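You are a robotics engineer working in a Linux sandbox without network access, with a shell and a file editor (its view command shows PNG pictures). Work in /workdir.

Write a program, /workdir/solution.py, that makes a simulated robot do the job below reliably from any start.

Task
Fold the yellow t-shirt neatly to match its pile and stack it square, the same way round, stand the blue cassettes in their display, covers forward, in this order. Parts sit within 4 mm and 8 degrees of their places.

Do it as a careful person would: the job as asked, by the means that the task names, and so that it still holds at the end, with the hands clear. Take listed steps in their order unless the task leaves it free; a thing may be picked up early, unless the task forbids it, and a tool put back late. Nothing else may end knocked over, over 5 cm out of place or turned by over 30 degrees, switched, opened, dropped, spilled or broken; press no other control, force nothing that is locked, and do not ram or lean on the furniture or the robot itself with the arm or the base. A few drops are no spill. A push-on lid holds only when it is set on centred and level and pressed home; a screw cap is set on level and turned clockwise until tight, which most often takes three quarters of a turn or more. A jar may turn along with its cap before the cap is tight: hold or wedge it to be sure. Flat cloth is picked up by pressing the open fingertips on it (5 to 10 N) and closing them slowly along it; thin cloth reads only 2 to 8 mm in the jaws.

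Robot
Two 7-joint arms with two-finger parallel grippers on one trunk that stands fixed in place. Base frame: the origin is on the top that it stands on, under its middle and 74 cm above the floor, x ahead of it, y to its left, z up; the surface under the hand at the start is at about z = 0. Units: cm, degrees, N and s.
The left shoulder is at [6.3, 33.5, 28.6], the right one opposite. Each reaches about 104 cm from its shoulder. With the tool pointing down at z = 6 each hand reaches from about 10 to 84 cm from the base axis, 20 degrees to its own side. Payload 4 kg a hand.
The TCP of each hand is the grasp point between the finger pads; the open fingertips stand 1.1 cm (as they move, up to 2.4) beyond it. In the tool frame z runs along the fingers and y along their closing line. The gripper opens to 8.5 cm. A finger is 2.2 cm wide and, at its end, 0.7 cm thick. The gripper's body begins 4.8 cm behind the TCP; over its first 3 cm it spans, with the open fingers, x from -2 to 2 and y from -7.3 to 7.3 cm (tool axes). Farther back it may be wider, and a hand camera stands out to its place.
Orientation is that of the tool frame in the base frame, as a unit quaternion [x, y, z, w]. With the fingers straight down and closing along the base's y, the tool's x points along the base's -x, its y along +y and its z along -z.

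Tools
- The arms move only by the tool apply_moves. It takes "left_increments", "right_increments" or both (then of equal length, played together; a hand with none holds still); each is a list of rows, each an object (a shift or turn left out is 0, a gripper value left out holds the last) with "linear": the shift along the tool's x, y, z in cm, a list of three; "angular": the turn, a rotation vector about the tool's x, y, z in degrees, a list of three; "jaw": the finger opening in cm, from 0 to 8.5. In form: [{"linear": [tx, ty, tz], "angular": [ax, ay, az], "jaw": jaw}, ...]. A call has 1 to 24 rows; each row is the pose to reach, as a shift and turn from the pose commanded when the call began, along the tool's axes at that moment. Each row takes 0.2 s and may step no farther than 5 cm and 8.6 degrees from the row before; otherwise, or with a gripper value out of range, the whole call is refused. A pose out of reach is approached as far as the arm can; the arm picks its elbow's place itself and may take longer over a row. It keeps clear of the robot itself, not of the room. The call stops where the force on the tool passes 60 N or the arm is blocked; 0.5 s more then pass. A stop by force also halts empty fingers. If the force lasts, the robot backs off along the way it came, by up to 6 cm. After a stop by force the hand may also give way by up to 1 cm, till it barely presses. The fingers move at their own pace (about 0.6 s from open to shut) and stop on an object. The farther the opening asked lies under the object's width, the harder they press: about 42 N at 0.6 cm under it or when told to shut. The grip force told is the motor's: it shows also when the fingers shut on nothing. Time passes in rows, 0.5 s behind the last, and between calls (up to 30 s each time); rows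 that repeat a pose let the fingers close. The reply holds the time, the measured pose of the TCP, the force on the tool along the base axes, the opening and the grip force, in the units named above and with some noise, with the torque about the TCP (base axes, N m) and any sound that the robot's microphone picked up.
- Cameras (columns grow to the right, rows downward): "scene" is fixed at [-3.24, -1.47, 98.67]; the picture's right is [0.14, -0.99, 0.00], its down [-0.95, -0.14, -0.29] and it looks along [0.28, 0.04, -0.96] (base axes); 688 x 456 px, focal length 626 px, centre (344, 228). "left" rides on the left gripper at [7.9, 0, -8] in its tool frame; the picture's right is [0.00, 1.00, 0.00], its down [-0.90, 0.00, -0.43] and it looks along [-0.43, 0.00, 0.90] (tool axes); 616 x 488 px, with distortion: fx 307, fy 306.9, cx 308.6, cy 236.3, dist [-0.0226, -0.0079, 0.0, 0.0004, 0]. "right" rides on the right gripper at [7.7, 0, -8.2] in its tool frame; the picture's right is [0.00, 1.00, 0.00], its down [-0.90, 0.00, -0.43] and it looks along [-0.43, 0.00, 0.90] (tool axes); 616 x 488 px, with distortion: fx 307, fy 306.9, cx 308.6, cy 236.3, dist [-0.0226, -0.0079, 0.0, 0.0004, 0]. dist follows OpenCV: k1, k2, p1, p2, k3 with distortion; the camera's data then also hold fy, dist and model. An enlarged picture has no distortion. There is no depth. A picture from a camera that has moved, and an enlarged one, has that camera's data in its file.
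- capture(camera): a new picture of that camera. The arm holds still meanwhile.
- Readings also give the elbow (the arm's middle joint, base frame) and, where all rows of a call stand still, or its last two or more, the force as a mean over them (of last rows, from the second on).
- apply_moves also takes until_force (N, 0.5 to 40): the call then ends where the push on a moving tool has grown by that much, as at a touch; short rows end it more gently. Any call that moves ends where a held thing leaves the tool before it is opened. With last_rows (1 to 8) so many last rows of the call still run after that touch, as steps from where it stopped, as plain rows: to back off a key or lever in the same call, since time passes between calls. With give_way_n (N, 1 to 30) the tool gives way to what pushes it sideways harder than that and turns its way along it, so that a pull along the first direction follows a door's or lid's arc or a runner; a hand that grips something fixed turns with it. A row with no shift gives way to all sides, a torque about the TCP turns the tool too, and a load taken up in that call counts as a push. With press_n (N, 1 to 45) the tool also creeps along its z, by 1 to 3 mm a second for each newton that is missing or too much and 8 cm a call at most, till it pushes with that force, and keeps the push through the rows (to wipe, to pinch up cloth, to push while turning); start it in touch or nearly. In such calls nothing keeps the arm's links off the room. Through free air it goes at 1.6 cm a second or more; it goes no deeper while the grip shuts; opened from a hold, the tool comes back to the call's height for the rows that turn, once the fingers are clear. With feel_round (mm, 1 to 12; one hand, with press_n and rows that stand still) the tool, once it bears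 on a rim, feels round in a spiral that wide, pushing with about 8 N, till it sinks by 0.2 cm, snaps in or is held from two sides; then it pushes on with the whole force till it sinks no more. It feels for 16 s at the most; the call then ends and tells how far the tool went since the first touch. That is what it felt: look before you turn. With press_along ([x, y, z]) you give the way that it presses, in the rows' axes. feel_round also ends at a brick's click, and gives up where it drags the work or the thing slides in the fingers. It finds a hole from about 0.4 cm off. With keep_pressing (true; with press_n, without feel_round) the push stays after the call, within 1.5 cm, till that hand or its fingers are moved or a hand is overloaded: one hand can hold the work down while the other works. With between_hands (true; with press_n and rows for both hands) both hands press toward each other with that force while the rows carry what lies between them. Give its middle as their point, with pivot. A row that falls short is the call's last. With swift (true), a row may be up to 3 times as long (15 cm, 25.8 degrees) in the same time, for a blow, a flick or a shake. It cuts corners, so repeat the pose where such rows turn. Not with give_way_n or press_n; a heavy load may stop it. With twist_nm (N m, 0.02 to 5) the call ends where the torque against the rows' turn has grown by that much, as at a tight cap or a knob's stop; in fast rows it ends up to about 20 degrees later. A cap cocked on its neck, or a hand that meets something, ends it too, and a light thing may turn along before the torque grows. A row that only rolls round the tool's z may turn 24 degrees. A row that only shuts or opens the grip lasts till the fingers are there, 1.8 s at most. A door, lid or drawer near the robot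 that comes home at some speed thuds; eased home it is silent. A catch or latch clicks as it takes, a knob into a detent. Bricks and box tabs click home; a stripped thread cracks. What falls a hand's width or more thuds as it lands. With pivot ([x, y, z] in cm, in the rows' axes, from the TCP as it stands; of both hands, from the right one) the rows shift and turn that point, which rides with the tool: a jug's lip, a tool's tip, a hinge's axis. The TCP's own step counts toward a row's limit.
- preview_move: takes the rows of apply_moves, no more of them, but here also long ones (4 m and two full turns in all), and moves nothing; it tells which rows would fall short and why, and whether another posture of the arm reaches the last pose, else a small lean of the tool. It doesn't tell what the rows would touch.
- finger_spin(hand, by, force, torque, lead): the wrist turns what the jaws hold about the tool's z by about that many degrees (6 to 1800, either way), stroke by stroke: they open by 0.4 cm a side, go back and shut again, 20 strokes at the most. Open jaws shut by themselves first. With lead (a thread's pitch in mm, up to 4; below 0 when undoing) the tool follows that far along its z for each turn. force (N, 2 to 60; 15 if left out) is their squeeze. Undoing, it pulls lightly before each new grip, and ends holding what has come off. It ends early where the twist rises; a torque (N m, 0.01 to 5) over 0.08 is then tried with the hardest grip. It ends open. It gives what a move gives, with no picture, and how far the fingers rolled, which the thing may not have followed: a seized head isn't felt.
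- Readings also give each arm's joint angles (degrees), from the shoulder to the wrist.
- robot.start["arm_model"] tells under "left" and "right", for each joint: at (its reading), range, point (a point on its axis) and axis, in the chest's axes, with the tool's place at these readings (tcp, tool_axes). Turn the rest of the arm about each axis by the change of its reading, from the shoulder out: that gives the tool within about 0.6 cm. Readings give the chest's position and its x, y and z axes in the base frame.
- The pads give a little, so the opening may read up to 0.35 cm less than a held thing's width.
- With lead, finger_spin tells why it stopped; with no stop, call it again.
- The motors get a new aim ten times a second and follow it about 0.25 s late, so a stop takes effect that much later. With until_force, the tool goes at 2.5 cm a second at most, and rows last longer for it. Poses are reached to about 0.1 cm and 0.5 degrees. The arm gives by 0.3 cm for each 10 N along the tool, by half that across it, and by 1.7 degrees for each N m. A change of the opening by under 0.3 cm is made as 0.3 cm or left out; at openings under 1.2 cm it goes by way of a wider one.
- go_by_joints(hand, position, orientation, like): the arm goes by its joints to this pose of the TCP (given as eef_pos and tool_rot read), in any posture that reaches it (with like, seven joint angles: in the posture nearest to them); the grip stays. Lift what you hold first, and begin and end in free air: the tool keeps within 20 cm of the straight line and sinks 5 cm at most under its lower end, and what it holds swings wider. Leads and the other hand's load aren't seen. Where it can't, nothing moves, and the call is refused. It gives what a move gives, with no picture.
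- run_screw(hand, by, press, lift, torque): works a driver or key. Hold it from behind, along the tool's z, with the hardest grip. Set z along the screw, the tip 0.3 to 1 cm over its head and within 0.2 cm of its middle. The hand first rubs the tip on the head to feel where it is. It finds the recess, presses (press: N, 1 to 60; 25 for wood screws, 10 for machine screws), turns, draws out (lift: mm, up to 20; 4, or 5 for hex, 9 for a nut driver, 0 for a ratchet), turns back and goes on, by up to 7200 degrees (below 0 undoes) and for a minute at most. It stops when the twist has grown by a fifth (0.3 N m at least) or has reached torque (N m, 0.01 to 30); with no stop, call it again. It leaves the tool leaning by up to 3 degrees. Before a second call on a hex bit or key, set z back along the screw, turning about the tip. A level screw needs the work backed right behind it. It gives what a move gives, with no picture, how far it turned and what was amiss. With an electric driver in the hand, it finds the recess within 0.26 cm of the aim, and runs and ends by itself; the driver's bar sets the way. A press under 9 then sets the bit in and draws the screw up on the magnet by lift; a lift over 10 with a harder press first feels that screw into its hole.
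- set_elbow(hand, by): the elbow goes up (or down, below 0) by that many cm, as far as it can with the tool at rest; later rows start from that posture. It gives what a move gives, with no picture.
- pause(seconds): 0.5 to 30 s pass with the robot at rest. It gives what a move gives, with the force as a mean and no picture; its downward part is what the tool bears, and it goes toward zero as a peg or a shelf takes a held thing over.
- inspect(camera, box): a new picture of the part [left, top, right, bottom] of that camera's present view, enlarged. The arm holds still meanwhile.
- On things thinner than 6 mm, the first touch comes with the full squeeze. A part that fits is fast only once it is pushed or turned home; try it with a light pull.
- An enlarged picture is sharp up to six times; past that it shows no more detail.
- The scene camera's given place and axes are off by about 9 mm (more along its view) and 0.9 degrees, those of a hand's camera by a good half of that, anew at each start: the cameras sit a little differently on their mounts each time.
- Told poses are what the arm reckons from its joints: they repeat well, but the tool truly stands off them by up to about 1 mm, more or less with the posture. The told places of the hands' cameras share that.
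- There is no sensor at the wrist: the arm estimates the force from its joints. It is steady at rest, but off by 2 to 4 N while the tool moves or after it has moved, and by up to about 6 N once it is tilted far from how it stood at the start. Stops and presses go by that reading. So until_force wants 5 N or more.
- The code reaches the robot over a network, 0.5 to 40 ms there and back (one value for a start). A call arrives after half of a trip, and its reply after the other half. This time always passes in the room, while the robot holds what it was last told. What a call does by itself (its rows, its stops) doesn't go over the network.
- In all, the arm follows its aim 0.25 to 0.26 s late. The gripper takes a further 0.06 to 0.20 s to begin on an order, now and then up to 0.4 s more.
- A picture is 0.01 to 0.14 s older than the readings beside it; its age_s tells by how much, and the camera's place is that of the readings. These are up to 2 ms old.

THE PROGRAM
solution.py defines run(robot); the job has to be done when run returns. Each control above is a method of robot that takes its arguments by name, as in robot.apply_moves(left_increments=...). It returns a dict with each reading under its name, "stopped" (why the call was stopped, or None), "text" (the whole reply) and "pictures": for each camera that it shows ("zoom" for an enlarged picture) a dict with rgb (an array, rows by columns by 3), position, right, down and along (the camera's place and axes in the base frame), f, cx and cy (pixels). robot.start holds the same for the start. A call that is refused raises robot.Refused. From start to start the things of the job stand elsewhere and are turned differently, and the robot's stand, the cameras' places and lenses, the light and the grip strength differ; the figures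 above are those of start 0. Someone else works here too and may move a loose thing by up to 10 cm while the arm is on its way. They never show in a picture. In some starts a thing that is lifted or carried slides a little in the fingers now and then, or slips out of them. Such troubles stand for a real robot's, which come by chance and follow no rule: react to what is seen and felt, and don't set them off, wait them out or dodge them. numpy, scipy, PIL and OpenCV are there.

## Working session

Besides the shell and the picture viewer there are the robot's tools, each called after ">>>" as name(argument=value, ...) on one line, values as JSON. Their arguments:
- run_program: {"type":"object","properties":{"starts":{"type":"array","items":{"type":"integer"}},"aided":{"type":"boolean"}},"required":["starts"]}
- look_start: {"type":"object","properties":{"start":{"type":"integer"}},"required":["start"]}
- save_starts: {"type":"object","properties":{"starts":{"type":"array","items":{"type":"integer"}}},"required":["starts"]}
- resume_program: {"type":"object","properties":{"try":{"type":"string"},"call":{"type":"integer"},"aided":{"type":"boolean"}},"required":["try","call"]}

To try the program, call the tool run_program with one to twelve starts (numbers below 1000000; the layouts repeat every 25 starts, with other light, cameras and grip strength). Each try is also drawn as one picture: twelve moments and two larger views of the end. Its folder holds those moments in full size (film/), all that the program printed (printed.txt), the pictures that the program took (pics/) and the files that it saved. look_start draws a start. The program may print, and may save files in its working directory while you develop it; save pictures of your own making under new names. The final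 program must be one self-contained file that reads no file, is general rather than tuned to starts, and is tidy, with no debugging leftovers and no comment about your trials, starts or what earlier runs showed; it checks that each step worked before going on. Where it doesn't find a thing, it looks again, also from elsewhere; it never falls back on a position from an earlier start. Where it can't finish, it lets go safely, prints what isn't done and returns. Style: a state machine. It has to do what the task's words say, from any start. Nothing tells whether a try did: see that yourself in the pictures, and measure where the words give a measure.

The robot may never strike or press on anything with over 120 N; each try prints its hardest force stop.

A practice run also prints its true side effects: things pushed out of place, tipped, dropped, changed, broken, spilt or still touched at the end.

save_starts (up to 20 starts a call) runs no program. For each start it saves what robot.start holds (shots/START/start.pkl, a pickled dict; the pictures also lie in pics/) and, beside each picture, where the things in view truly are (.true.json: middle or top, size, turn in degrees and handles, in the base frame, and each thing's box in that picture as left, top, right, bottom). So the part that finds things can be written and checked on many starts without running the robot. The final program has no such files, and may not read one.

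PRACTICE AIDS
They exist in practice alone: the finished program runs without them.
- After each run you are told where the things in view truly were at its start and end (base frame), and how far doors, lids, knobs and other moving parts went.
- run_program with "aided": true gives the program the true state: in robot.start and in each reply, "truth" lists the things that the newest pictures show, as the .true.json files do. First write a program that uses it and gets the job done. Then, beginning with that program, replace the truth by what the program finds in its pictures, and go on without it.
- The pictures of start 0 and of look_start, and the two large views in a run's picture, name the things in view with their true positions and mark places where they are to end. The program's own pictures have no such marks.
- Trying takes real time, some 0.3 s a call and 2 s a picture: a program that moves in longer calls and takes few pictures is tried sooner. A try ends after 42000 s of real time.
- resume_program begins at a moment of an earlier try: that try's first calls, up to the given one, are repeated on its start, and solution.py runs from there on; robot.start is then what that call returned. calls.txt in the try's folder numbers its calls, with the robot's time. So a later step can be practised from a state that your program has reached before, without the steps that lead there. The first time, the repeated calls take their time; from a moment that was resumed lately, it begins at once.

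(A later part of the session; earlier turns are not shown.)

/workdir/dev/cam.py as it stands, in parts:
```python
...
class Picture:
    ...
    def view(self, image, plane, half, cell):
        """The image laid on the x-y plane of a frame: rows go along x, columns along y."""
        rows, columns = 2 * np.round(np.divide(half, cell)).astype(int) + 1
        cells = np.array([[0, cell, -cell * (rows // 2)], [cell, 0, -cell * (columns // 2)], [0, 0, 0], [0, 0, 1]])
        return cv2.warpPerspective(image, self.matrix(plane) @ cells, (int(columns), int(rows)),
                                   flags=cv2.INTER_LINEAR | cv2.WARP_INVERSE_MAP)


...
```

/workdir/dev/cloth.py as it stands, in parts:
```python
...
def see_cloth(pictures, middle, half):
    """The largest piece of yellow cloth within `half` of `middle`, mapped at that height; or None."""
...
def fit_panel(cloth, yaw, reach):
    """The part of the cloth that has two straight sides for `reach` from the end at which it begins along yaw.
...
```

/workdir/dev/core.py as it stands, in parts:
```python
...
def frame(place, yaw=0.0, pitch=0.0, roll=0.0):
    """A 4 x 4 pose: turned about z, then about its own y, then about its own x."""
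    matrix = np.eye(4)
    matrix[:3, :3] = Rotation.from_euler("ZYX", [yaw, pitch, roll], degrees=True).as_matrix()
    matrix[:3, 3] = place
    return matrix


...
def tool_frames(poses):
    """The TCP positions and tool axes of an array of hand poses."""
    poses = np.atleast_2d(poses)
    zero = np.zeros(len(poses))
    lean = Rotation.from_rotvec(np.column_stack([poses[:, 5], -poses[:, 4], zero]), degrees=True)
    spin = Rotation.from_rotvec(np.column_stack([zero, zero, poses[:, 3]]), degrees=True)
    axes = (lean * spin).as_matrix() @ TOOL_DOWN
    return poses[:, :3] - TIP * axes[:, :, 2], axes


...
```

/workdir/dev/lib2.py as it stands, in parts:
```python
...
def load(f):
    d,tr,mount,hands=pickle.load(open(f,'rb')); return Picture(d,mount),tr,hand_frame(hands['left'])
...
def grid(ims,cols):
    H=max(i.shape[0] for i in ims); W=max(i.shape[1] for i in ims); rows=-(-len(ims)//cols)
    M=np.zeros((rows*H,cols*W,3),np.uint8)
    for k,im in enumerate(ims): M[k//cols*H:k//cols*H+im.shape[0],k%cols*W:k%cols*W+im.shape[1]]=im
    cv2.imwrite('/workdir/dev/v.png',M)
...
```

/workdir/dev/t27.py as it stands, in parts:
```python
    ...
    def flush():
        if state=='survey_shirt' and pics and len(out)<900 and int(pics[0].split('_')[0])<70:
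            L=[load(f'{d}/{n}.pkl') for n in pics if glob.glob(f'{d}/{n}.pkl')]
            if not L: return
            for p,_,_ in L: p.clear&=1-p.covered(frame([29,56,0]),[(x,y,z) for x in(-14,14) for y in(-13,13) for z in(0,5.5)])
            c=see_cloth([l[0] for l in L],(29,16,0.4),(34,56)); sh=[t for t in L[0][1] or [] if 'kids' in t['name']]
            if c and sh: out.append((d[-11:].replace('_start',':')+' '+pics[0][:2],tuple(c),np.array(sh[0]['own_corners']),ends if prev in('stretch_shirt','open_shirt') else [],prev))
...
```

```bash
cd /workdir; for s in 21 17 23; do echo == $s; grep -n -v '^  \.\|^  pic' runs/021_start$s/log.txt | cut -c1-200 | sed -n '6,75p' | grep -v 'STATE survey\|STATE stretch\|second \['; done
```

```text
== 21
29:body [ 20.12  26.53 -31.65] [14.03 22.13  3.07] 0.0
30:hem 6.2
31:STATE open_shirt
32:open True False [34.1  9.6] []
36:layers 1 4 [0.59]
43:layers 1 4 [0.32]
47:span 48.6 False
55:body [ 19.16  23.05 -14.32] [27.91 33.23  3.19] 18.800000000000004
56:hem 2.4
57:face 90.48000000000002 13.520000000000003 18.380428485617244 22.03275046119902
58:panel True [32.8   6.1  80.28] 29.62498945147492
59:STATE spread_shirt
62:layers 1 4 [0.24, 0.59]
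72:body [ 9.99 11.26  7.05] [31.11 43.52  0.28] 62.600000000000016
73:STATE fold_first_side
77:layers 2 5 [0.27, 0.36]
84:strip [ 32.12  34.76 -76.04] [26.2  40.94 10.83  8.01  3.11] [21.58 -8.07] [[-11.4, -13.9, -17.2, -20.5, -19.0], [6.3, 16.1, 8.3, 12.3, 8.2]]
85:STATE open_shirt
86:open False False [22.5 36.6] []
90:layers 1 4 [0.32]
99:layers 1 4 [0.32]
103:span 48.6 False
111:body [ 16.16  30.95 -38.73] [20.19 37.79  7.75] 0.12000000000000002
112:hem 6.2
113:STATE open_shirt
114:open False True [39.1 -0.4] [array([21.44, 37.86]), array([46.56, 31.14])]
118:layers 1 4 [0.36, 0.24]
122:span 44.13819081937815 True
128:body [ 22.57  22.7  -13.85] [30.08 31.79 24.75] 0.0
129:hem 2.0
130:panel False [34.2   4.5  78.17] 30.242354405700627
131:STATE spread_shirt
134:layers 1 4 [0.83, 0.44]
144:body [ 8.84 11.63  9.78] [31.35 44.27  0.35] 0.0
145:panel False [ 8.84 11.63  9.78] 31.354236172607557
146:STATE open_shirt
147:open False False [12.5 -3.8] []
151:layers 1 4 [0.36]
160:layers 1 4 [0.41]
164:span 40.13787587538596 True
172:body [ 15.15  33.74 -42.71] [15.88 40.11  7.17] 13.560000000000002
173:hem 6.2
174:STATE open_shirt
175:open False True [38.9  1. ] [array([21.44, 37.86]), array([46.56, 31.14])]
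179:layers 1 4 [0.36, 0.48]
183:span 45.84944417583779 True
191:body [17.62 14.64 23.98] [28.   37.28  9.38] 8.640000000000002
192:hem 3.3
193:face 9.920000000000002 0.0 0 25.6360155663404
194:panel False [27.8   7.4  75.96] 29.686360504447162
195:STATE spread_shirt
== 17
29:body [ 19.15  24.27 -29.11] [14.71 22.49  2.94] 0.0
30:hem 6.2
31:STATE open_shirt
32:open True False [35.9  9.2] []
36:layers 1 4 [0.32]
43:layers 1 4 [0.32]
47:span 48.6 False
55:body [ 19.6   26.41 -30.23] [24.34 32.75  5.57] 0.08000000000000002
56:hem 3.2
57:face 18.480000000000004 0.08000000000000002 17.208280697234265 19.704302635324733
58:panel False [29.4   8.9  68.27] 29.711277320236505
59:STATE spread_shirt
62:layers 1 4 [0.24, 0.24]
72:body [ 9.02 10.67  7.68] [31.45 44.19  0.66] 59.52000000000001
73:STATE fold_first_side
77:layers 2 5 [0.32, 0.32]
86:strip [ 30.54  36.42 -83.14] [23.65 43.3   0.85  2.99  6.57] [24.46 -5.17] [[-12.6, -11.5, -12.1, -13.5, -14.6], [12.2, 11.7, 10.9, 17.7, 13.0]]
87:STATE open_shirt
88:open False False [22.9 -7. ] []
92:layers 1 4 [0.24]
101:layers 1 4 [0.48]
105:span 38.568150104604904 True
113:body [ 18.1   30.54 -27.36] [17.55 36.43  2.52] 0.12000000000000002
114:hem 6.2
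115:STATE open_shirt
116:open False False [39.9  4.6] [array([21.44, 37.86]), array([46.56, 31.14])]
120:layers 1 4 [0.36]
129:layers 1 4 [0.4]
133:span 41.439955430145446 True
143:body [ 15.18  23.74 -21.05] [25.85 33.11  7.09] 0.04000000000000001
144:hem 2.6
145:face 6.480000000000001 0.0 0 21.970973430558924
146:panel False [27.3   7.2  76.59] 31.046416862498
147:STATE spread_shirt
150:layers 1 4 [0.32, 0.24]
160:body [ 8.93 10.84  9.47] [31.6  44.09  0.23] 59.60000000000001
161:STATE fold_first_side
165:layers 2 5 [0.44, 0.36]
172:strip [ 31.9   36.38 -87.85] [23.98 43.39  0.3   0.94  7.1 ] [24.96 -4.24] [[-12.0, -11.8, -12.1, -12.5, -12.9], [12.2, 11.9, 11.5, 18.9, 13.3]]
173:STATE fold_second_side
177:layers 2 5 [0.32, 0.32]
183:strip [ 31.48  36.4  -90.32] [16.28 44.03  1.31  0.05  1.41] [24.99 -0.91] [[-7.9, -8.0, -8.2, -7.9, -7.9], [8.9, 8.0, 7.8, 9.1, 8.9]]
184:STATE stack_shirt
190:layers 4 7 [0.8, 0.68]
== 23
31:body [ 18.99  24.28 -29.5 ] [14.84 22.45  3.08] 0.0
32:hem 6.2
33:STATE open_shirt
34:open True False [35.7  9.2] []
38:layers 1 4 [0.68]
45:layers 1 4 [0.52]
49:span 48.6 False
55:body [ 22.83  26.23 -16.19] [23.63 31.27 18.08] 2.5200000000000005
56:hem 4.5
57:face 14.760000000000003 0.4800000000000001 21.459346939108123 19.503469092182094
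58:panel False [34.5  12.   73.95] 28.92818694629859
59:STATE spread_shirt
62:layers 1 4 [0.68, 0.57]
65:span 28.6 False
74:body [ 8.01 10.97 10.81] [31.1  44.37  0.41] 49.24000000000001
75:STATE fold_first_side
79:layers 2 5 [0.31, 0.44]
88:strip [ 31.3   36.01 -86.07] [22.36 43.35  0.51  3.09  6.83] [25.35 -6.34] [[-11.5, -11.1, -11.8, -13.3, -14.1], [10.9, 11.3, 10.6, 17.1, 12.7]]
89:STATE open_shirt
90:open False False [19.1 35.6] []
94:layers 1 4 [0.47]
103:layers 1 4 [0.47]
107:TROUBLE a hand does not hold the cloth
108:STATE let_go
118:body [18.92  2.45 60.64] [14.77 33.29  2.29] 0.0
119:hem 6.2
120:STATE open_shirt
121:open False False [37.1 29.4] [array([21.,  5.])]
125:layers 1 4 [0.68]
134:layers 1 4 [0.31]
138:span 44.50140554974414 True
146:body [ 16.76  31.75 -37.51] [12.52 38.54  6.86] 13.760000000000003
147:hem 6.2
148:STATE open_shirt
149:open False True [46.3  7.4] [array([21.44, 37.86]), array([46.56, 31.14])]
153:layers 1 4 [0.39, 0.83]
157:span 47.72571307805227 True
165:body [ 19.02  26.46 -22.27] [27.37 32.09 17.12] 0.0
166:hem 3.0
167:face 9.880000000000003 0.0 0 25.266465761692892
168:panel False [29.2   8.3  67.98] 29.3400749828626
169:STATE spread_shirt
172:layers 1 4 [0.73, 0.29]
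175:span 28.599999999999994 False
184:body [ 9.06 10.54  7.68] [30.89 43.72  0.77] 48.36000000000001
185:STATE fold_first_side
189:layers 2 5 [0.47, 0.44]
198:strip [ 32.67  36.2  -89.28] [24.18 43.59  0.52  1.68  6.83] [25.03 -4.61] [[-12.5, -11.8, -12.1, -13.1, -13.7], [12.5, 12.0, 11.3, 18.3, 13.1]]
199:STATE fold_second_side
```

```bash
cd /workdir; cat dev/vs.py dev/t23.py dev/lib2.py; for s in 21 17 23; do ls runs/021_start$s | grep -v '^[01][0-9]_prep' | tr '\n' ' '; echo; echo; done
```

```text
# vs.py cols cell run_dir:first:last ...: ortho mosaics of the survey pictures (hem corners red, cuffs blue)
from lib2 import *
cols=int(sys.argv[1]); cell=float(sys.argv[2]); ims=[]
for arg in sys.argv[3:]:
    d,lo,hi=arg.split(':'); groups=[]
    for f in sorted(glob.glob('../runs/'+d+'/*.pkl'),key=lambda f:int(f.split('/')[-1].split('_')[0])):
        n=f.split('/')[-1][:-4]; k=int(n.split('_')[0]); st=n.split('_',1)[1]
        if not int(lo)<=k<=int(hi) or st not in('survey_shirt','survey_strip'): continue
        p,tr,h=load(f)
        if abs(h[0,3]-29.2)<1.5 or not groups: groups.append([d[-2:]+' '+n[:3],[p],tr])
        else: groups[-1][1].append(p)
    for n,ps,tr in groups:
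        sh=[t for t in tr or [] if 'kids' in t['name']]; mid=np.array([32,16,0.4])
        im=draw(ps,mid,(25,29),None,[],n,cell=cell)
        for i,c in enumerate(sh[0]['own_corners'] if sh else []):
            cv2.circle(im,tuple(((np.array(c[:2])-mid[:2])/cell+np.array(im.shape[:2])//2).round().astype(int)[::-1].tolist()),3,(0,0,255) if i<2 else (255,0,0),-1)
        ims.append(im)
grid(ims,cols)
from lib2 import *
run=sys.argv[1]; ims=[]
for s in sys.argv[2:]:
    fs=sorted(glob.glob(f'../runs/{run}_start{s}/*survey_strip.pkl'))
    st=sorted(glob.glob(f'../runs/{run}_start{s}/*survey_stack.pkl'))
    logs=open(f'../runs/{run}_start{s}/log.txt').read()
    seq=re.findall(r'STATE (\w+)|pic (\w+)',logs); pics=[]; 
    k=[i for i,(a,b) in enumerate(seq) if a=='stack_shirt']
    if k:
        n=[b for a,b in seq[:k[0]] if b][-1]; p,tr,h=load(f'../runs/{run}_start{s}/{n}.pkl')
        c=[t for t in tr if 'kids' in t['name']][0]
        a=draw([p],np.array([c['centre'][0],15,0.6]),(13,24),None,[q[:2] for q in c['own_corners']],s,cell=0.16)
    else: a=np.zeros((163,301,3),np.uint8)
    b=np.zeros((163,163,3),np.uint8)
    if st:
        p,tr,h=load(st[-1]); P=[t for t in tr if 'folded' in t['name'] and t['centre'][2]>3]; c=[t for t in tr if 'kids' in t['name']][0]
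        if P:
            F=frame([*P[0]['centre'][:2],6.3],P[0]['yaw']-90); b=np.ascontiguousarray(p.view(p.rgb,F,(14.6,14.6),0.18)[:,:,::-1])
            px=lambda x,y:(int(round(81+y/0.18)),int(round(81+x/0.18)))
            cv2.rectangle(b,px(-11.45,-9.45),px(11.45,9.45),(255,0,0))
            for q in c['own_corners']: cv2.circle(b,px(*local(F,q[:2])),2,(0,0,255),-1)
            print(s,'corners',local(F,np.array(c['corners'])[:,:2]).round(1).tolist(),'z',[q[2] for q in c['own_corners']],'neck',local(F,c['neck'][:2]).round(1),'top',c['top_z'])
    ims.append(np.hstack([a[:163],b[:163]]))
grid(ims,3)
import pickle,time,glob,re,sys
def note(*a): pass
exec(''.join(open('/workdir/dev/'+f).read() for f in ('core.py','cam.py','tape.py','cloth.py')))
np.set_printoptions(precision=2,suppress=True,linewidth=190)
def load(f):
    d,tr,mount,hands=pickle.load(open(f,'rb')); return Picture(d,mount),tr,hand_frame(hands['left'])
def true_stand(tr):
    st=[t for t in tr if 'stand' in t['name']]
    return frame([*st[0]['centre'][:2],0],st[0]['yaw']-90) if st else None
def draw(pics,middle,half,cloth,marks=(),name='',cell=0.125):
    rgb=0; seen=0
    for p in pics:
        v=p.view(p.rgb,frame(middle),half,cell); c=p.view(p.clear,frame(middle),half,cell)[...,None]
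        rgb=np.where(seen,rgb,v); seen=np.where(seen,seen,c)
    im=np.ascontiguousarray(np.where(seen,rgb,rgb//2)[:,:,::-1].astype(np.uint8))
    px=lambda q:tuple(((np.asarray(q)[:2]-middle[:2])/cell+np.array(im.shape[:2])//2).round().astype(int)[::-1].tolist())
    for x in range(-10,70,10):
        cv2.putText(im,str(x),(0,px((x,0))[1]+4),0,0.35,(255,255,255))
        for y in range(-40,80,10): cv2.drawMarker(im,px((x,y)),(255,255,255),0,4)
    for y in range(-40,80,10): cv2.putText(im,str(y),(px((0,y))[0]-8,10),0,0.35,(255,255,255))
    if cloth is not None:
        for q in cloth.outline: cv2.circle(im,px(q),0,(255,0,255))
        for q in cloth.printed: cv2.circle(im,px(q),0,(255,0,0))
    for m in marks:
        m=np.array(m)
        if m.ndim==1: cv2.circle(im,px(m),3,(0,0,255),-1)
        else: cv2.polylines(im,[np.array([px(q) for q in m])],False,(255,255,0))
    cv2.putText(im,name,(4,im.shape[0]-5),0,0.42,(0,0,255)); return im
def grid(ims,cols):
    H=max(i.shape[0] for i in ims); W=max(i.shape[1] for i in ims); rows=-(-len(ims)//cols)
    M=np.zeros((rows*H,cols*W,3),np.uint8)
    for k,im in enumerate(ims): M[k//cols*H:k//cols*H+im.shape[0],k%cols*W:k%cols*W+im.shape[1]]=im
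    cv2.imwrite('/workdir/dev/v.png',M)
def box(P): return [on(P.frame,x,y*P.width/2) for x,y in((0,1),(P.length,1),(P.length,-1),(0,-1),(0,1))]
08_survey_pile.pkl 09_survey_pile.pkl 10_survey_shirt.pkl 11_open_shirt.pkl 12_stretch_shirt_scene.pk 13_survey_shirt.pkl 14_survey_shirt.pkl 15_spread_shirt_scene.pk 16_survey_shirt.pkl 17_survey_shirt.pkl 18_fold_first_side_scene.pk 19_survey_strip.pkl 20_open_shirt.pkl 21_open_shirt.pkl 22_stretch_shirt_scene.pk 23_survey_shirt.pkl 24_survey_shirt.pkl 25_stretch_shirt_scene.pk 26_survey_shirt.pkl 27_spread_shirt_scene.pk 28_survey_shirt.pkl 29_survey_shirt.pkl 30_open_shirt.pkl 31_open_shirt.pkl 32_stretch_shirt_scene.pk 33_survey_shirt.pkl 34_survey_shirt.pkl 35_stretch_shirt_scene.pk 36_survey_shirt.pkl 37_survey_shirt.pkl 38_spread_shirt_scene.pk 39_survey_shirt.pkl 40_survey_shirt.pkl 41_survey_shirt.pkl calls.txt film film.png log.txt pics printed.txt solution.py 

08_survey_pile.pkl 09_survey_shirt.pkl 10_survey_shirt.pkl 11_open_shirt.pkl 12_stretch_shirt_scene.pk 13_survey_shirt.pkl 14_survey_shirt.pkl 15_spread_shirt_scene.pk 16_survey_shirt.pkl 17_survey_shirt.pkl 18_fold_first_side_scene.pk 19_survey_strip.pkl 20_survey_strip.pkl 21_open_shirt.pkl 22_open_shirt.pkl 23_stretch_shirt_scene.pk 24_survey_shirt.pkl 25_survey_shirt.pkl 26_open_shirt.pkl 27_open_shirt.pkl 28_stretch_shirt_scene.pk 29_survey_shirt.pkl 30_survey_shirt.pkl 31_survey_shirt.pkl 32_spread_shirt_scene.pk 33_survey_shirt.pkl 34_survey_shirt.pkl 35_fold_first_side_scene.pk 36_survey_strip.pkl 37_survey_strip.pkl 38_stack_shirt.pkl 39_stack_shirt_scene.pk calls.txt film film.png log.txt pics printed.txt solution.py 

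08_survey_pile.pkl 09_survey_pile.pkl 10_survey_shirt.pkl 11_survey_shirt.pkl 12_open_shirt.pkl 13_stretch_shirt_scene.pk 14_survey_shirt.pkl 15_spread_shirt_scene.pk 16_survey_shirt.pkl 17_survey_shirt.pkl 18_fold_first_side_scene.pk 19_survey_strip.pkl 20_survey_strip.pkl 21_open_shirt.pkl 22_open_shirt.pkl 23_stretch_shirt_scene.pk 24_survey_shirt.pkl 25_survey_shirt.pkl 26_open_shirt.pkl 27_open_shirt.pkl 28_stretch_shirt_scene.pk 29_survey_shirt.pkl 30_survey_shirt.pkl 31_stretch_shirt_scene.pk 32_survey_shirt.pkl 33_survey_shirt.pkl 34_spread_shirt_scene.pk 35_survey_shirt.pkl 36_survey_shirt.pkl 37_fold_first_side_scene.pk 38_survey_strip.pkl 39_survey_strip.pkl calls.txt film film.png log.txt pics printed.txt solution.py 
```

```bash
cd /workdir/dev; python3 vs.py 3 0.14 021_start21:16:19 021_start17:16:20 021_start23:16:20 021_start17:36:37 021_start23:38:39 021_start21:28:29; for s in 7 13 15 25 27 28 24 26 11; do echo $s; grep '^strip\|^layers 2' ../runs/021_start$s/log.txt | head -2| cut -c1-180; done
```

```text
7
layers 2 5 [0.27, 0.36]
strip [ 33.6  36.  -90. ] [24.2 43.2  0.2  1.3  7.5] [25.2 -4.2] [[-12.2, -12.0, -12.0, -12.6, -13.2], [12.0, 11.8, 11.6, 19.2, 13.0]]
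13
layers 2 5 [0.43, 0.36]
strip [ 32.36  36.4  -88.21] [23.6  43.79  0.79  2.01  7.02] [25.11 -5.29] [[-12.7, -11.3, -11.9, -12.8, -13.8], [11.8, 11.7, 11.0, 18.2, 13.3]]
15
layers 2 5 [0.35, 0.47]
strip [ 32.21  36.44 -88.59] [23.63 43.24  0.43  1.39  7.17] [24.99 -4.69] [[-12.1, -11.7, -11.6, -12.0, -13.0], [11.9, 11.7, 11.4, 18.6, 12.9]]
25
layers 2 5 [0.4, 0.48]
strip [ 31.9   36.9  -88.57] [23.86 43.7   0.37  0.54  7.74] [24.5  -4.62] [[-12.2, -11.8, -11.9, -12.1, -12.5], [12.0, 11.8, 11.4, 19.1, 12.8]]
27
layers 2 5 [0.28, 0.45]
strip [ 31.8   36.59 -90.36] [22.81 43.99  0.67  1.14  8.6 ] [25.61 -4.22] [[-12.0, -11.1, -11.3, -11.6, -12.2], [11.6, 11.3, 11.3, 19.6, 13.4]]
28
layers 2 5 [0.2, 0.4]
layers 2 5.8 [0.32, 0.4]
24
layers 2 5 [0.36, 0.45]
strip [ 32.2   36.93 -89.28] [23.6  43.61  0.29  0.51  8.  ] [24.29 -4.28] [[-11.8, -11.8, -11.5, -12.0, -12.3], [12.0, 11.7, 11.7, 19.8, 12.7]]
26
layers 2 5 [0.36, 0.4]
strip [ 31.53  36.6  -87.85] [23.13 43.39  0.39  1.1   7.27] [25.14 -4.86] [[-11.9, -11.6, -11.6, -12.3, -12.6], [11.8, 11.4, 11.1, 18.1, 12.7]]
11
layers 2 5 [0.43, 0.43]
strip [ 31.98  37.01 -86.78] [24.25 43.41  0.74  1.77  7.04] [24.27 -5.08] [[-12.8, -11.9, -12.4, -13.2, -13.5], [12.5, 12.0, 11.2, 18.2, 13.7]]
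```

View /workdir/dev/v.png

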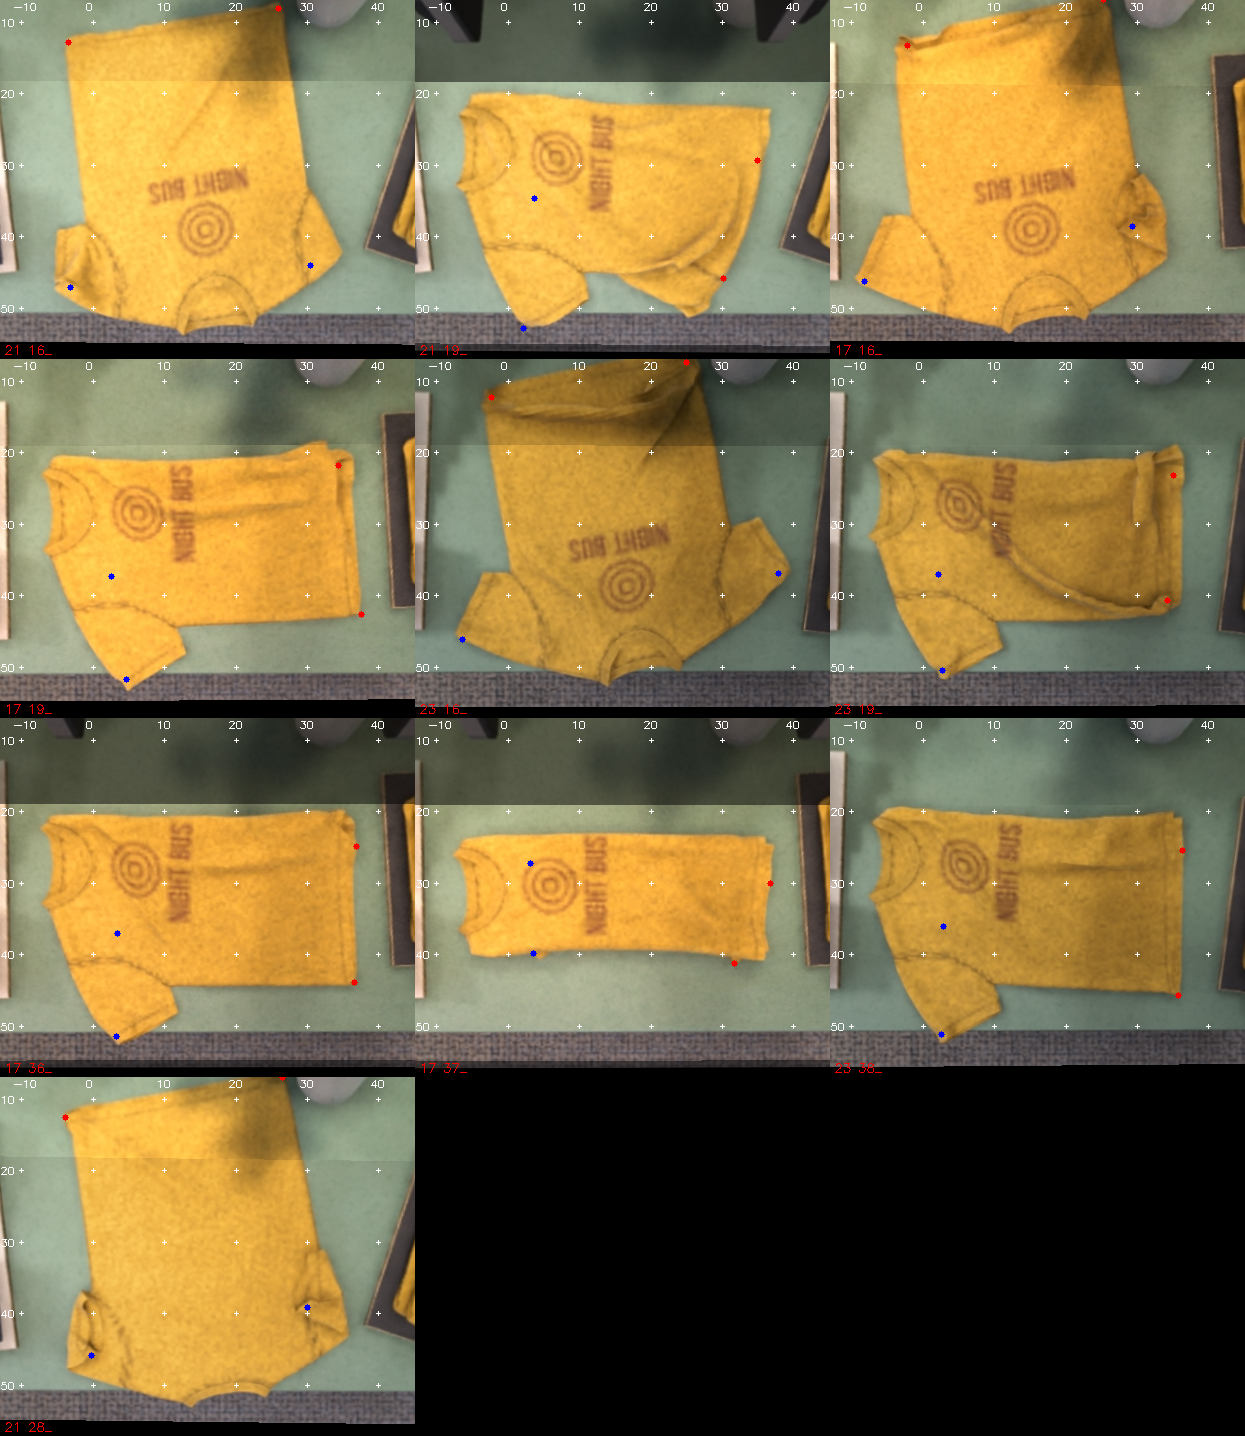

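```bash
cd /workdir/dev; cat > t32.py <<'E'
# all flat spreads: hem zone pictures with ridge measure
from lib2 import *
out=[]
for d in sorted(glob.glob('../runs/02[01]_start*'))+sorted(glob.glob('../runs/017_start*')):
    L=open(d+'/log.txt').read().split('\n'); pics=[]; last=None; lay=''
    for i,l in enumerate(L):
        if l.startswith('STATE'):
            st=l.split()[1]
            if st=='fold_first_side' and pics and last=='survey_shirt':
                nxt=[x for x in L[i:] if x.startswith('layers 2')][:1]
                out.append((d,list(pics),lay,nxt))
            last=st; pics=[]
        if l.startswith('  pic'): pics.append(l.split()[1])
        if l.startswith('layers 1'): lay=l[11:]
res=[]
for d,pics,lay,nxt in out:
    ps=[load(f'{d}/{n}.pkl') for n in pics]; tr=ps[0][1]; P=[p[0] for p in ps]
    cloth=see_cloth(P,(29,16,0.4),(34,56)); body=fit_panel(cloth,10,21)
    sh=[t for t in tr or [] if 'kids' in t['name']]
    res.append((d[8:11]+d.split('start')[1]+' '+pics[0][:2],P,body,sh[0]['top_z'] if sh else 0,lay,nxt))
pickle.dump([(n,[(p.rgb,p.lens,p.place,p.clear) for p in P],tuple(b),z,l,x) for n,P,b,z,l,x in res],open('spreads.pkl','wb'))
ims=[]
for n,P,b,z,l,x in res:
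    F=b.frame@frame([7,0,0.4]); rgb=seen=0
    for p in P[::-1]:
        v=p.view(p.rgb,F,(9,17),0.14); c=p.view(p.clear,F,(9,17),0.14)[...,None]; rgb=np.where(seen,rgb,v); seen=np.where(seen,seen,c)
    im=np.ascontiguousarray(rgb[:,:,::-1].astype(np.uint8)); cv2.putText(im,f'{n} z{z} {l}',(2,im.shape[0]-16),0,0.38,(255,0,0)); cv2.putText(im,x[0][9:] if x else '',(2,im.shape[0]-4),0,0.38,(255,0,0)); ims.append(im)
grid(ims,5); print(len(ims))
E
python3 t32.py
```

```text
35
```

View /workdir/dev/v.png

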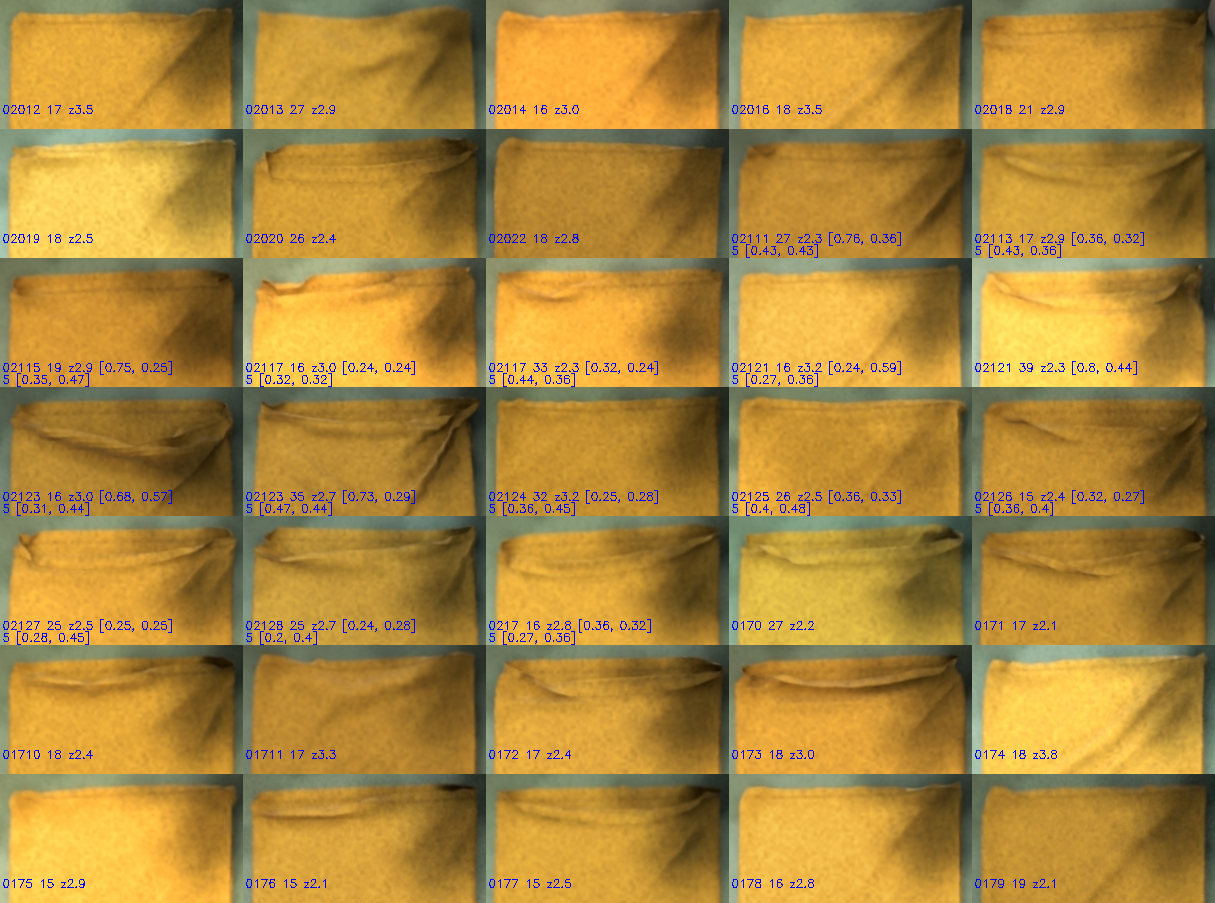

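```bash
cd /workdir/dev; cat > t33.py <<'E'
from lib2 import *
ims=[]
for s in sys.argv[1:]:
    d=f'../runs/021_start{s}'; L=open(d+'/log.txt').read().split('\n'); pics=[]
    for i,l in enumerate(L):
        if l.startswith('STATE'):
            if l.split()[1]=='spread_shirt': break
            pics=[]
        if l.startswith('  pic'): pics.append(l.split()[1])
    P=[load(f'{d}/{n}.pkl')[0] for n in pics]
    pl=[l for l in L[:i] if l.startswith('panel')][-1]; x,y,yaw=map(float,re.findall(r'[-\d.]+',pl)[:3])
    F=frame([x,y,0.4],yaw)@frame([7,0,0]); rgb=seen=0
    for p in P:
        v=p.view(p.rgb,F,(12,18),0.11); c=p.view(p.clear,F,(12,18),0.11)[...,None]; rgb=np.where(seen,rgb,v); seen=np.where(seen,seen,c)
    im=np.ascontiguousarray(rgb[:,:,::-1].astype(np.uint8)); cv2.putText(im,s+' '+pl[:12],(2,im.shape[0]-6),0,0.45,(255,0,0)); ims.append(im)
    f=sorted(glob.glob(d+'/*spread_shirt_scene.pk'))[0]; pic,tr=pickle.load(open(f,'rb'))
    R=np.array([pic['right'],pic['down'],pic['along']]); q=R@(np.array([58,18,15])-pic['position']); u,v=(q[:2]/q[2]*pic['f']+[pic['cx'],pic['cy']]).astype(int)
    im=cv2.copyMakeBorder(pic['rgb'][:,:,::-1],200,200,200,200,0)[v+200-75:v+200+75,u+200-150:u+200+150]; ims.append(cv2.resize(im,(328,164)))
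grid(ims,4)
E
python3 t33.py 7 13 26 23 21 17 15 24
```

```text
(no output)
```

View /workdir/dev/v.png

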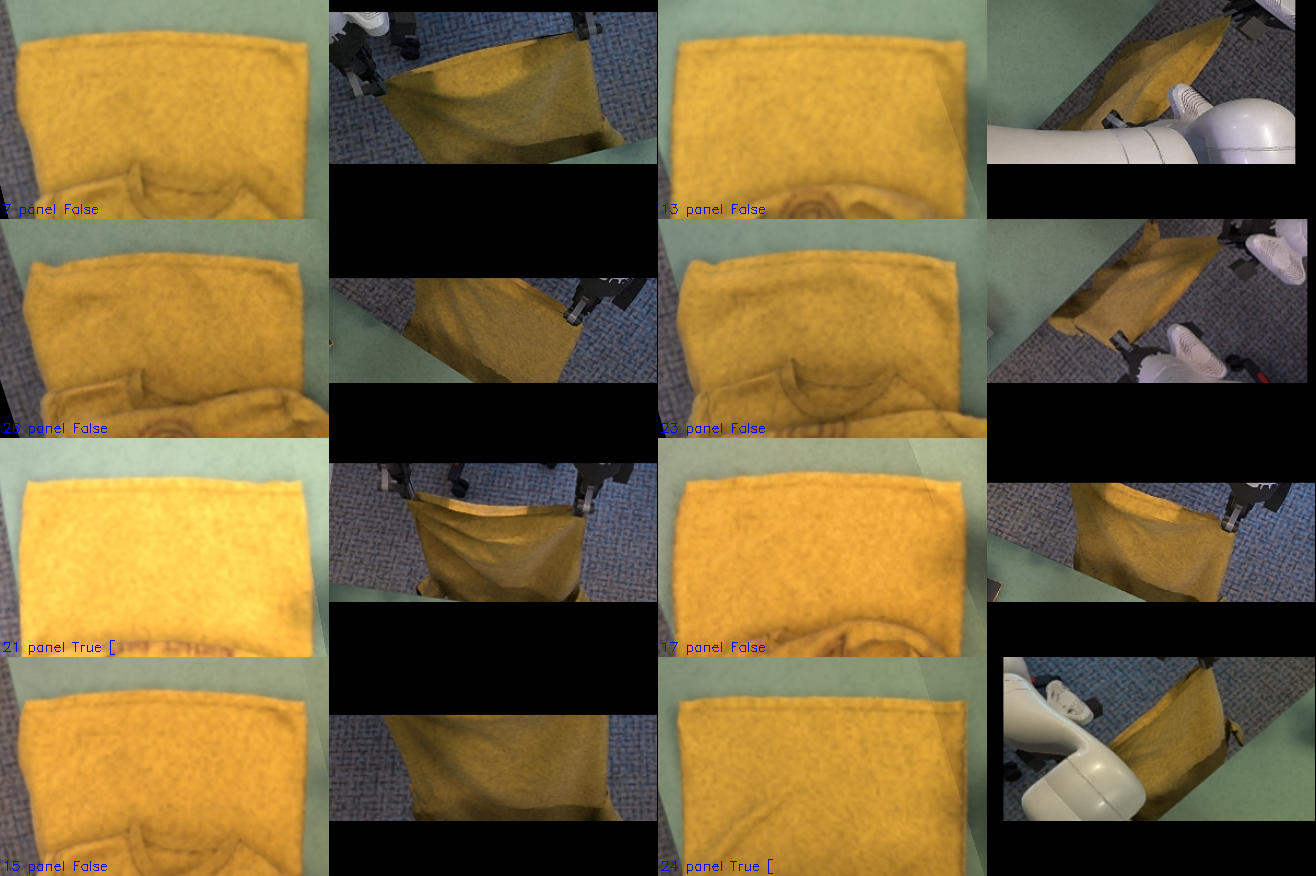

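```bash
cd /workdir/dev; cat > t34.py <<'E'
from lib2 import *
for s in sys.argv[1:]:
    d=f'../runs/021_start{s}'
    f=sorted(glob.glob(d+'/*stretch_shirt_scene.pk'))[0]; pic,tr=pickle.load(open(f,'rb'))
    sh=[t for t in tr if 'kids' in t['name']][0]
    print(s,np.array(sh['own_corners']).round(0).tolist(),sh['neck'], [l[:150] for l in open(d+'/log.txt') if l.startswith('panel')][0].strip())
print(sh)
E
python3 t34.py 7 13 26 23 21 17 15 25 27 28; grep -A4 -m1 'STATE stretch' ../runs/021_start7/log.txt | cut -c1-200; ls ../runs/021_start7/film; grep -n . ../runs/021_start7/calls.txt | sed -n 18,32p | cut -c1-150
```

```text
7 [[35.0, 4.0, 7.0], [24.0, 8.0, 12.0], [15.0, 9.0, 31.0], [44.0, 1.0, 33.0]] [27.1, -2.3, 19.4] panel False [34.8   9.   76.68] 31.240998703626616
13 [[35.0, 5.0, 8.0], [25.0, 8.0, 13.0], [15.0, 9.0, 32.0], [44.0, 1.0, 33.0]] [27.4, -2.6, 19.4] panel False [29.9   8.4  70.52] 31.185252925060592
26 [[38.0, 3.0, 6.0], [22.0, 8.0, 12.0], [14.0, 9.0, 32.0], [45.0, 1.0, 32.0]] [27.3, -2.2, 20.5] panel False [35.   12.8  71.31] 28.713759767748982
23 [[34.0, 6.0, 7.0], [25.0, 7.0, 13.0], [16.0, 9.0, 32.0], [44.0, 1.0, 32.0]] [27.0, -2.6, 18.6] panel False [34.5  12.   73.95] 28.92818694629859
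21 [[18.0, 9.0, 0.0], [44.0, 0.0, 4.0], [48.0, 0.0, 32.0], [13.0, 10.0, 32.0]] [33.8, 11.3, 19.0] panel True [32.8   6.1  80.28] 29.62498945147492
17 [[33.0, 7.0, 3.0], [25.0, 7.0, 10.0], [14.0, 9.0, 31.0], [44.0, 1.0, 33.0]] [24.6, -3.4, 19.7] panel False [29.4   8.9  68.27] 29.711277320236505
15 [[37.0, 4.0, 6.0], [24.0, 7.0, 13.0], [14.0, 9.0, 31.0], [45.0, 1.0, 32.0]] [27.1, -2.2, 20.2] panel False [35.1   9.7  76.61] 30.221846402892062
25 [[18.0, 8.0, 0.0], [41.0, 2.0, 4.0], [48.0, 0.0, 32.0], [13.0, 9.0, 32.0]] [34.8, 12.3, 19.7] panel False [33.1   6.5  81.87] 29.698484809834994
27 [[34.0, 5.0, 7.0], [25.0, 7.0, 13.0], [15.0, 9.0, 32.0], [44.0, 1.0, 32.0]] [26.7, -3.0, 19.4] panel False [29.5   8.9  66.31] 30.359183124715326
28 [[36.0, 4.0, 2.0], [23.0, 6.0, 7.0], [15.0, 10.0, 31.0], [45.0, 1.0, 33.0]] [25.0, -3.2, 19.3] panel True [29.2   8.2  69.08] 29.12043955712207
{'name': 'yellow kids t-shirt', 'centre': [29.3, 5.2, 20.0], 'corners': [[46.1, 1.5, 27.8], [12.6, 9.6, 32.3], [14.8, 3.6, 26.9], [46.6, 0.5, 32.6]], 'top_z': 33.7, 'own_corners': [[36.5, 3.6, 1.5], [23.1, 6.1, 7.3], [14.6, 9.7, 31.2], [44.8, 1.0, 32.6]], 'lies_open': 0.25, 'neck': [25.0, -3.2, 19.3]}
STATE stretch_shirt
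  . t 77.1 real 1536 l [14.8, 9.1, 31.7, -15.1, -0.2, 0.0] w0.32 e[4, 38, 70] r [45.2, 1.0, 32.0, -14.8, 0.0, 0.1] w0.53 e[25, -23, 65]  
  . t 82.6 real 1747 l [8.3, 10.8, 31.8, -15.1, -0.1, 0.0] w0.32 e[4, 41, 70] r [51.8, -0.7, 31.9, -14.8, -0.0, -0.0] w0.48 e[29, -22, 62] stopped in row 24 (left hand): the force on the tool changed 
span 44.97933087518091 True
  . t 87.8 real 1914 l [23.2, 38.0, 10.1, -14.7, -13.5, -3.7] w2.52 e[17, 32, 69] r [54.2, 29.5, 10.1, -14.9, 9.7, 12.5] w2.48 e[32, -4, 45]  
00_0s.png
01_24s.png
02_46s.png
03_71s.png
04_88s.png
05_110s.png
06_132s.png
07_148s.png
08_195s.png
09_225s.png
10_284s.png
11_322s.png
18:18 40.5 s apply_moves
19:19 40.5 s capture
20:20 43.4 s apply_moves
21:21 45.9 s apply_moves
22:22 45.9 s capture
23:23 47.8 s apply_moves
24:24 47.8 s capture
25:25 50.3 s apply_moves
26:26 54.9 s apply_moves
27:27 63.4 s apply_moves
28:28 64.9 s apply_moves
29:29 68.0 s apply_moves
30:30 68.0 s capture
31:31 71.3 s apply_moves
32:32 74.8 s apply_moves
```

```bash
cd /workdir; for s in 7 13 15 25 27 28 24 26 11 21 17 23; do python3 - $s <<'E'
import sys,re
L=open(f'runs/021_start{sys.argv[1]}/log.txt').read().split('\n'); st=None; out=[]
for l in L:
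    if l.startswith('STATE'):
        if out: print(sys.argv[1],st[:11],' '.join(out))
        out=[]; st=l.split()[1]
    elif st and st.startswith('fold') and l.startswith('  .'):
        w=re.findall(r' w([\d.]+)',l)
        if float(w[0])<2: out.append('/'.join(w))
E
done
```

```text
7 fold_first_ 0.32/0.41 0.27/0.36 0.27/0.36
7 fold_second 0.48/0.77 0.44/0.44
13 fold_first_ 0.43/0.36 0.43/0.36 0.4/0.36
13 fold_second 0.36/0.4 0.36/0.4
15 fold_first_ 0.35/0.75 0.35/0.47 0.33/0.47
15 fold_second 0.35/0.35 0.35/0.35
25 fold_first_ 0.4/0.52 0.4/0.48 0.4/0.48
25 fold_second 0.48/0.44 0.48/0.4
27 fold_first_ 0.28/0.45 0.28/0.45 0.28/0.4
27 fold_second 0.35/0.47 0.35/0.47
28 fold_first_ 0.2/0.4 0.2/0.4 0.32 0.32 0.28/0.36
28 fold_second 0.36/0.36 0.36/0.36
24 fold_first_ 0.36/0.45 0.36/0.45 0.36/0.45
24 fold_second 0.36/0.39 0.36/0.39
26 fold_first_ 0.36/0.4 0.36/0.4 0.27/0.36
26 fold_second 0.48/0.44 0.44/0.44
11 fold_first_ 0.43/0.43 0.43/0.43 0.43/0.4
11 fold_second 0.4/0.43 0.4/0.4
21 fold_first_ 0.27/0.36 0.27/0.36 0.24/0.36
17 fold_first_ 0.32/0.32 0.32/0.32 0.32/0.32
17 fold_first_ 0.44/0.36 0.44/0.36 0.44/0.36
17 fold_second 0.32/0.32 0.32/0.32
23 fold_first_ 0.31/0.68 0.31/0.44 0.31/0.44
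23 fold_first_ 0.57/0.47 0.47/0.44 0.47/0.44
```

```bash
cd /workdir/dev; python3 vs.py 5 0.2 021_start26:22:60 021_start24:10:33 021_start17:21:31 021_start23:21:33 021_start11:11:24; for s in 24; do grep -n -v '^  \.\|^  pic' ../runs/021_start$s/log.txt | cut -c1-150 | sed -n '8,62p' | grep -v 'STATE survey\|STATE stretch\|^[0-9]*:body'; done; grep EARLY ../runs/021_start24/log.txt | cut -c1-330 | head
```

```text
30:hem 6.2
31:STATE open_shirt
32:open True False [35.7  9.2] []
36:layers 1 4 [0.36]
40:second [20.5 23.6]
43:layers 1 4 [0.31]
47:TROUBLE forced drop
48:STATE let_go
57:hem 6.2
58:STATE open_shirt
59:open False False [46.1 25.2] [array([21.,  5.])]
63:layers 1 4 [0.25]
69:second [9.9 7.8]
71:TROUBLE a hand fell short of its goal
72:STATE let_go
83:hem 6.2
84:STATE open_shirt
85:open False False [27.7 23. ] [array([21.,  5.])]
89:layers 1 4 [0.59]
95:second [30.5 -1.4]
97:TROUBLE a hand fell short of its goal
98:STATE let_go
109:hem 6.2
110:STATE open_shirt
111:open False False [42.7 13.6] [array([21.,  5.])]
115:layers 1 4 [0.39]
121:second [37.7 14. ]
124:layers 1 4 [0.31]
128:span 47.203760440447304 True
137:hem 6.2
138:STATE open_shirt
139:open False True [17.9 10.6] [array([21.44, 37.86]), array([46.56, 31.14])]
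140:second [47.7 33.4]
143:layers 1 4 [0.36, 0.45]
147:span 41.05704421274335 True
158:hem 2.0
159:face 37.480000000000004 4.440000000000001 21.576438872174037 23.002393713905636
160:panel True [30.6   6.2  72.73] 30.996774025695004
161:STATE spread_shirt
164:layers 1 4 [0.25, 0.28]
  . t 117.0 real 2355 l [13.1, 7.9, 20.9, -16.9, -2.2, -4.7] w4.0 e[6, 36, 71]  EARLY left hand out of reach, approached as far as the arm can: row 6 (row 6: the arm would meet the other arm; short by 0.7 cm and 1.0 degrees)
  . t 120.8 real 2446 l [26.5, 55.2, 37.4, -0.7, 0.1, 1.0] w4.0 e[-4, 56, 62]  EARLY
  . t 172.3 real 4003 l [28.2, 2.1, 21.9, -17.7, -2.0, -0.2] w4.03 e[11, 24, 69]  EARLY left hand out of reach, approached as far as the arm can: row 6 (row 6: the arm would meet the other arm; short by 2.5 cm and 2.0 degrees)
  . t 233.9 real 5920 l [7.2, 11.0, 32.0, -14.9, 0.1, 0.1] w0.31 e[2, 42, 70] r [52.7, -1.3, 31.9, -15.2, -0.4, -0.2] w0.31 e[26, -16, 62] stopped in row 11 (right hand): the force on the tool changed by as much as was asked; the EARLY
  . t 260.2 real 6729 l [10.0, 10.3, 31.8, -15.2, 0.1, 0.1] w0.45 e[-4, 38, 69] r [49.7, -0.2, 31.7, -14.7, -0.0, -0.2] w0.36 e[24, -18, 64] stopped in row 8 (right hand): the force on the tool changed by as much as was asked; the  EARLY
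  . t 417.1 real 9232 l [26.2, -20.5, 5.7, -90.3, -0.0, -8.8] w1.68 e[25, 10, 58] stopped in row 3 (left hand): the force on the tool changed by as much as was asked; the c EARLY
```

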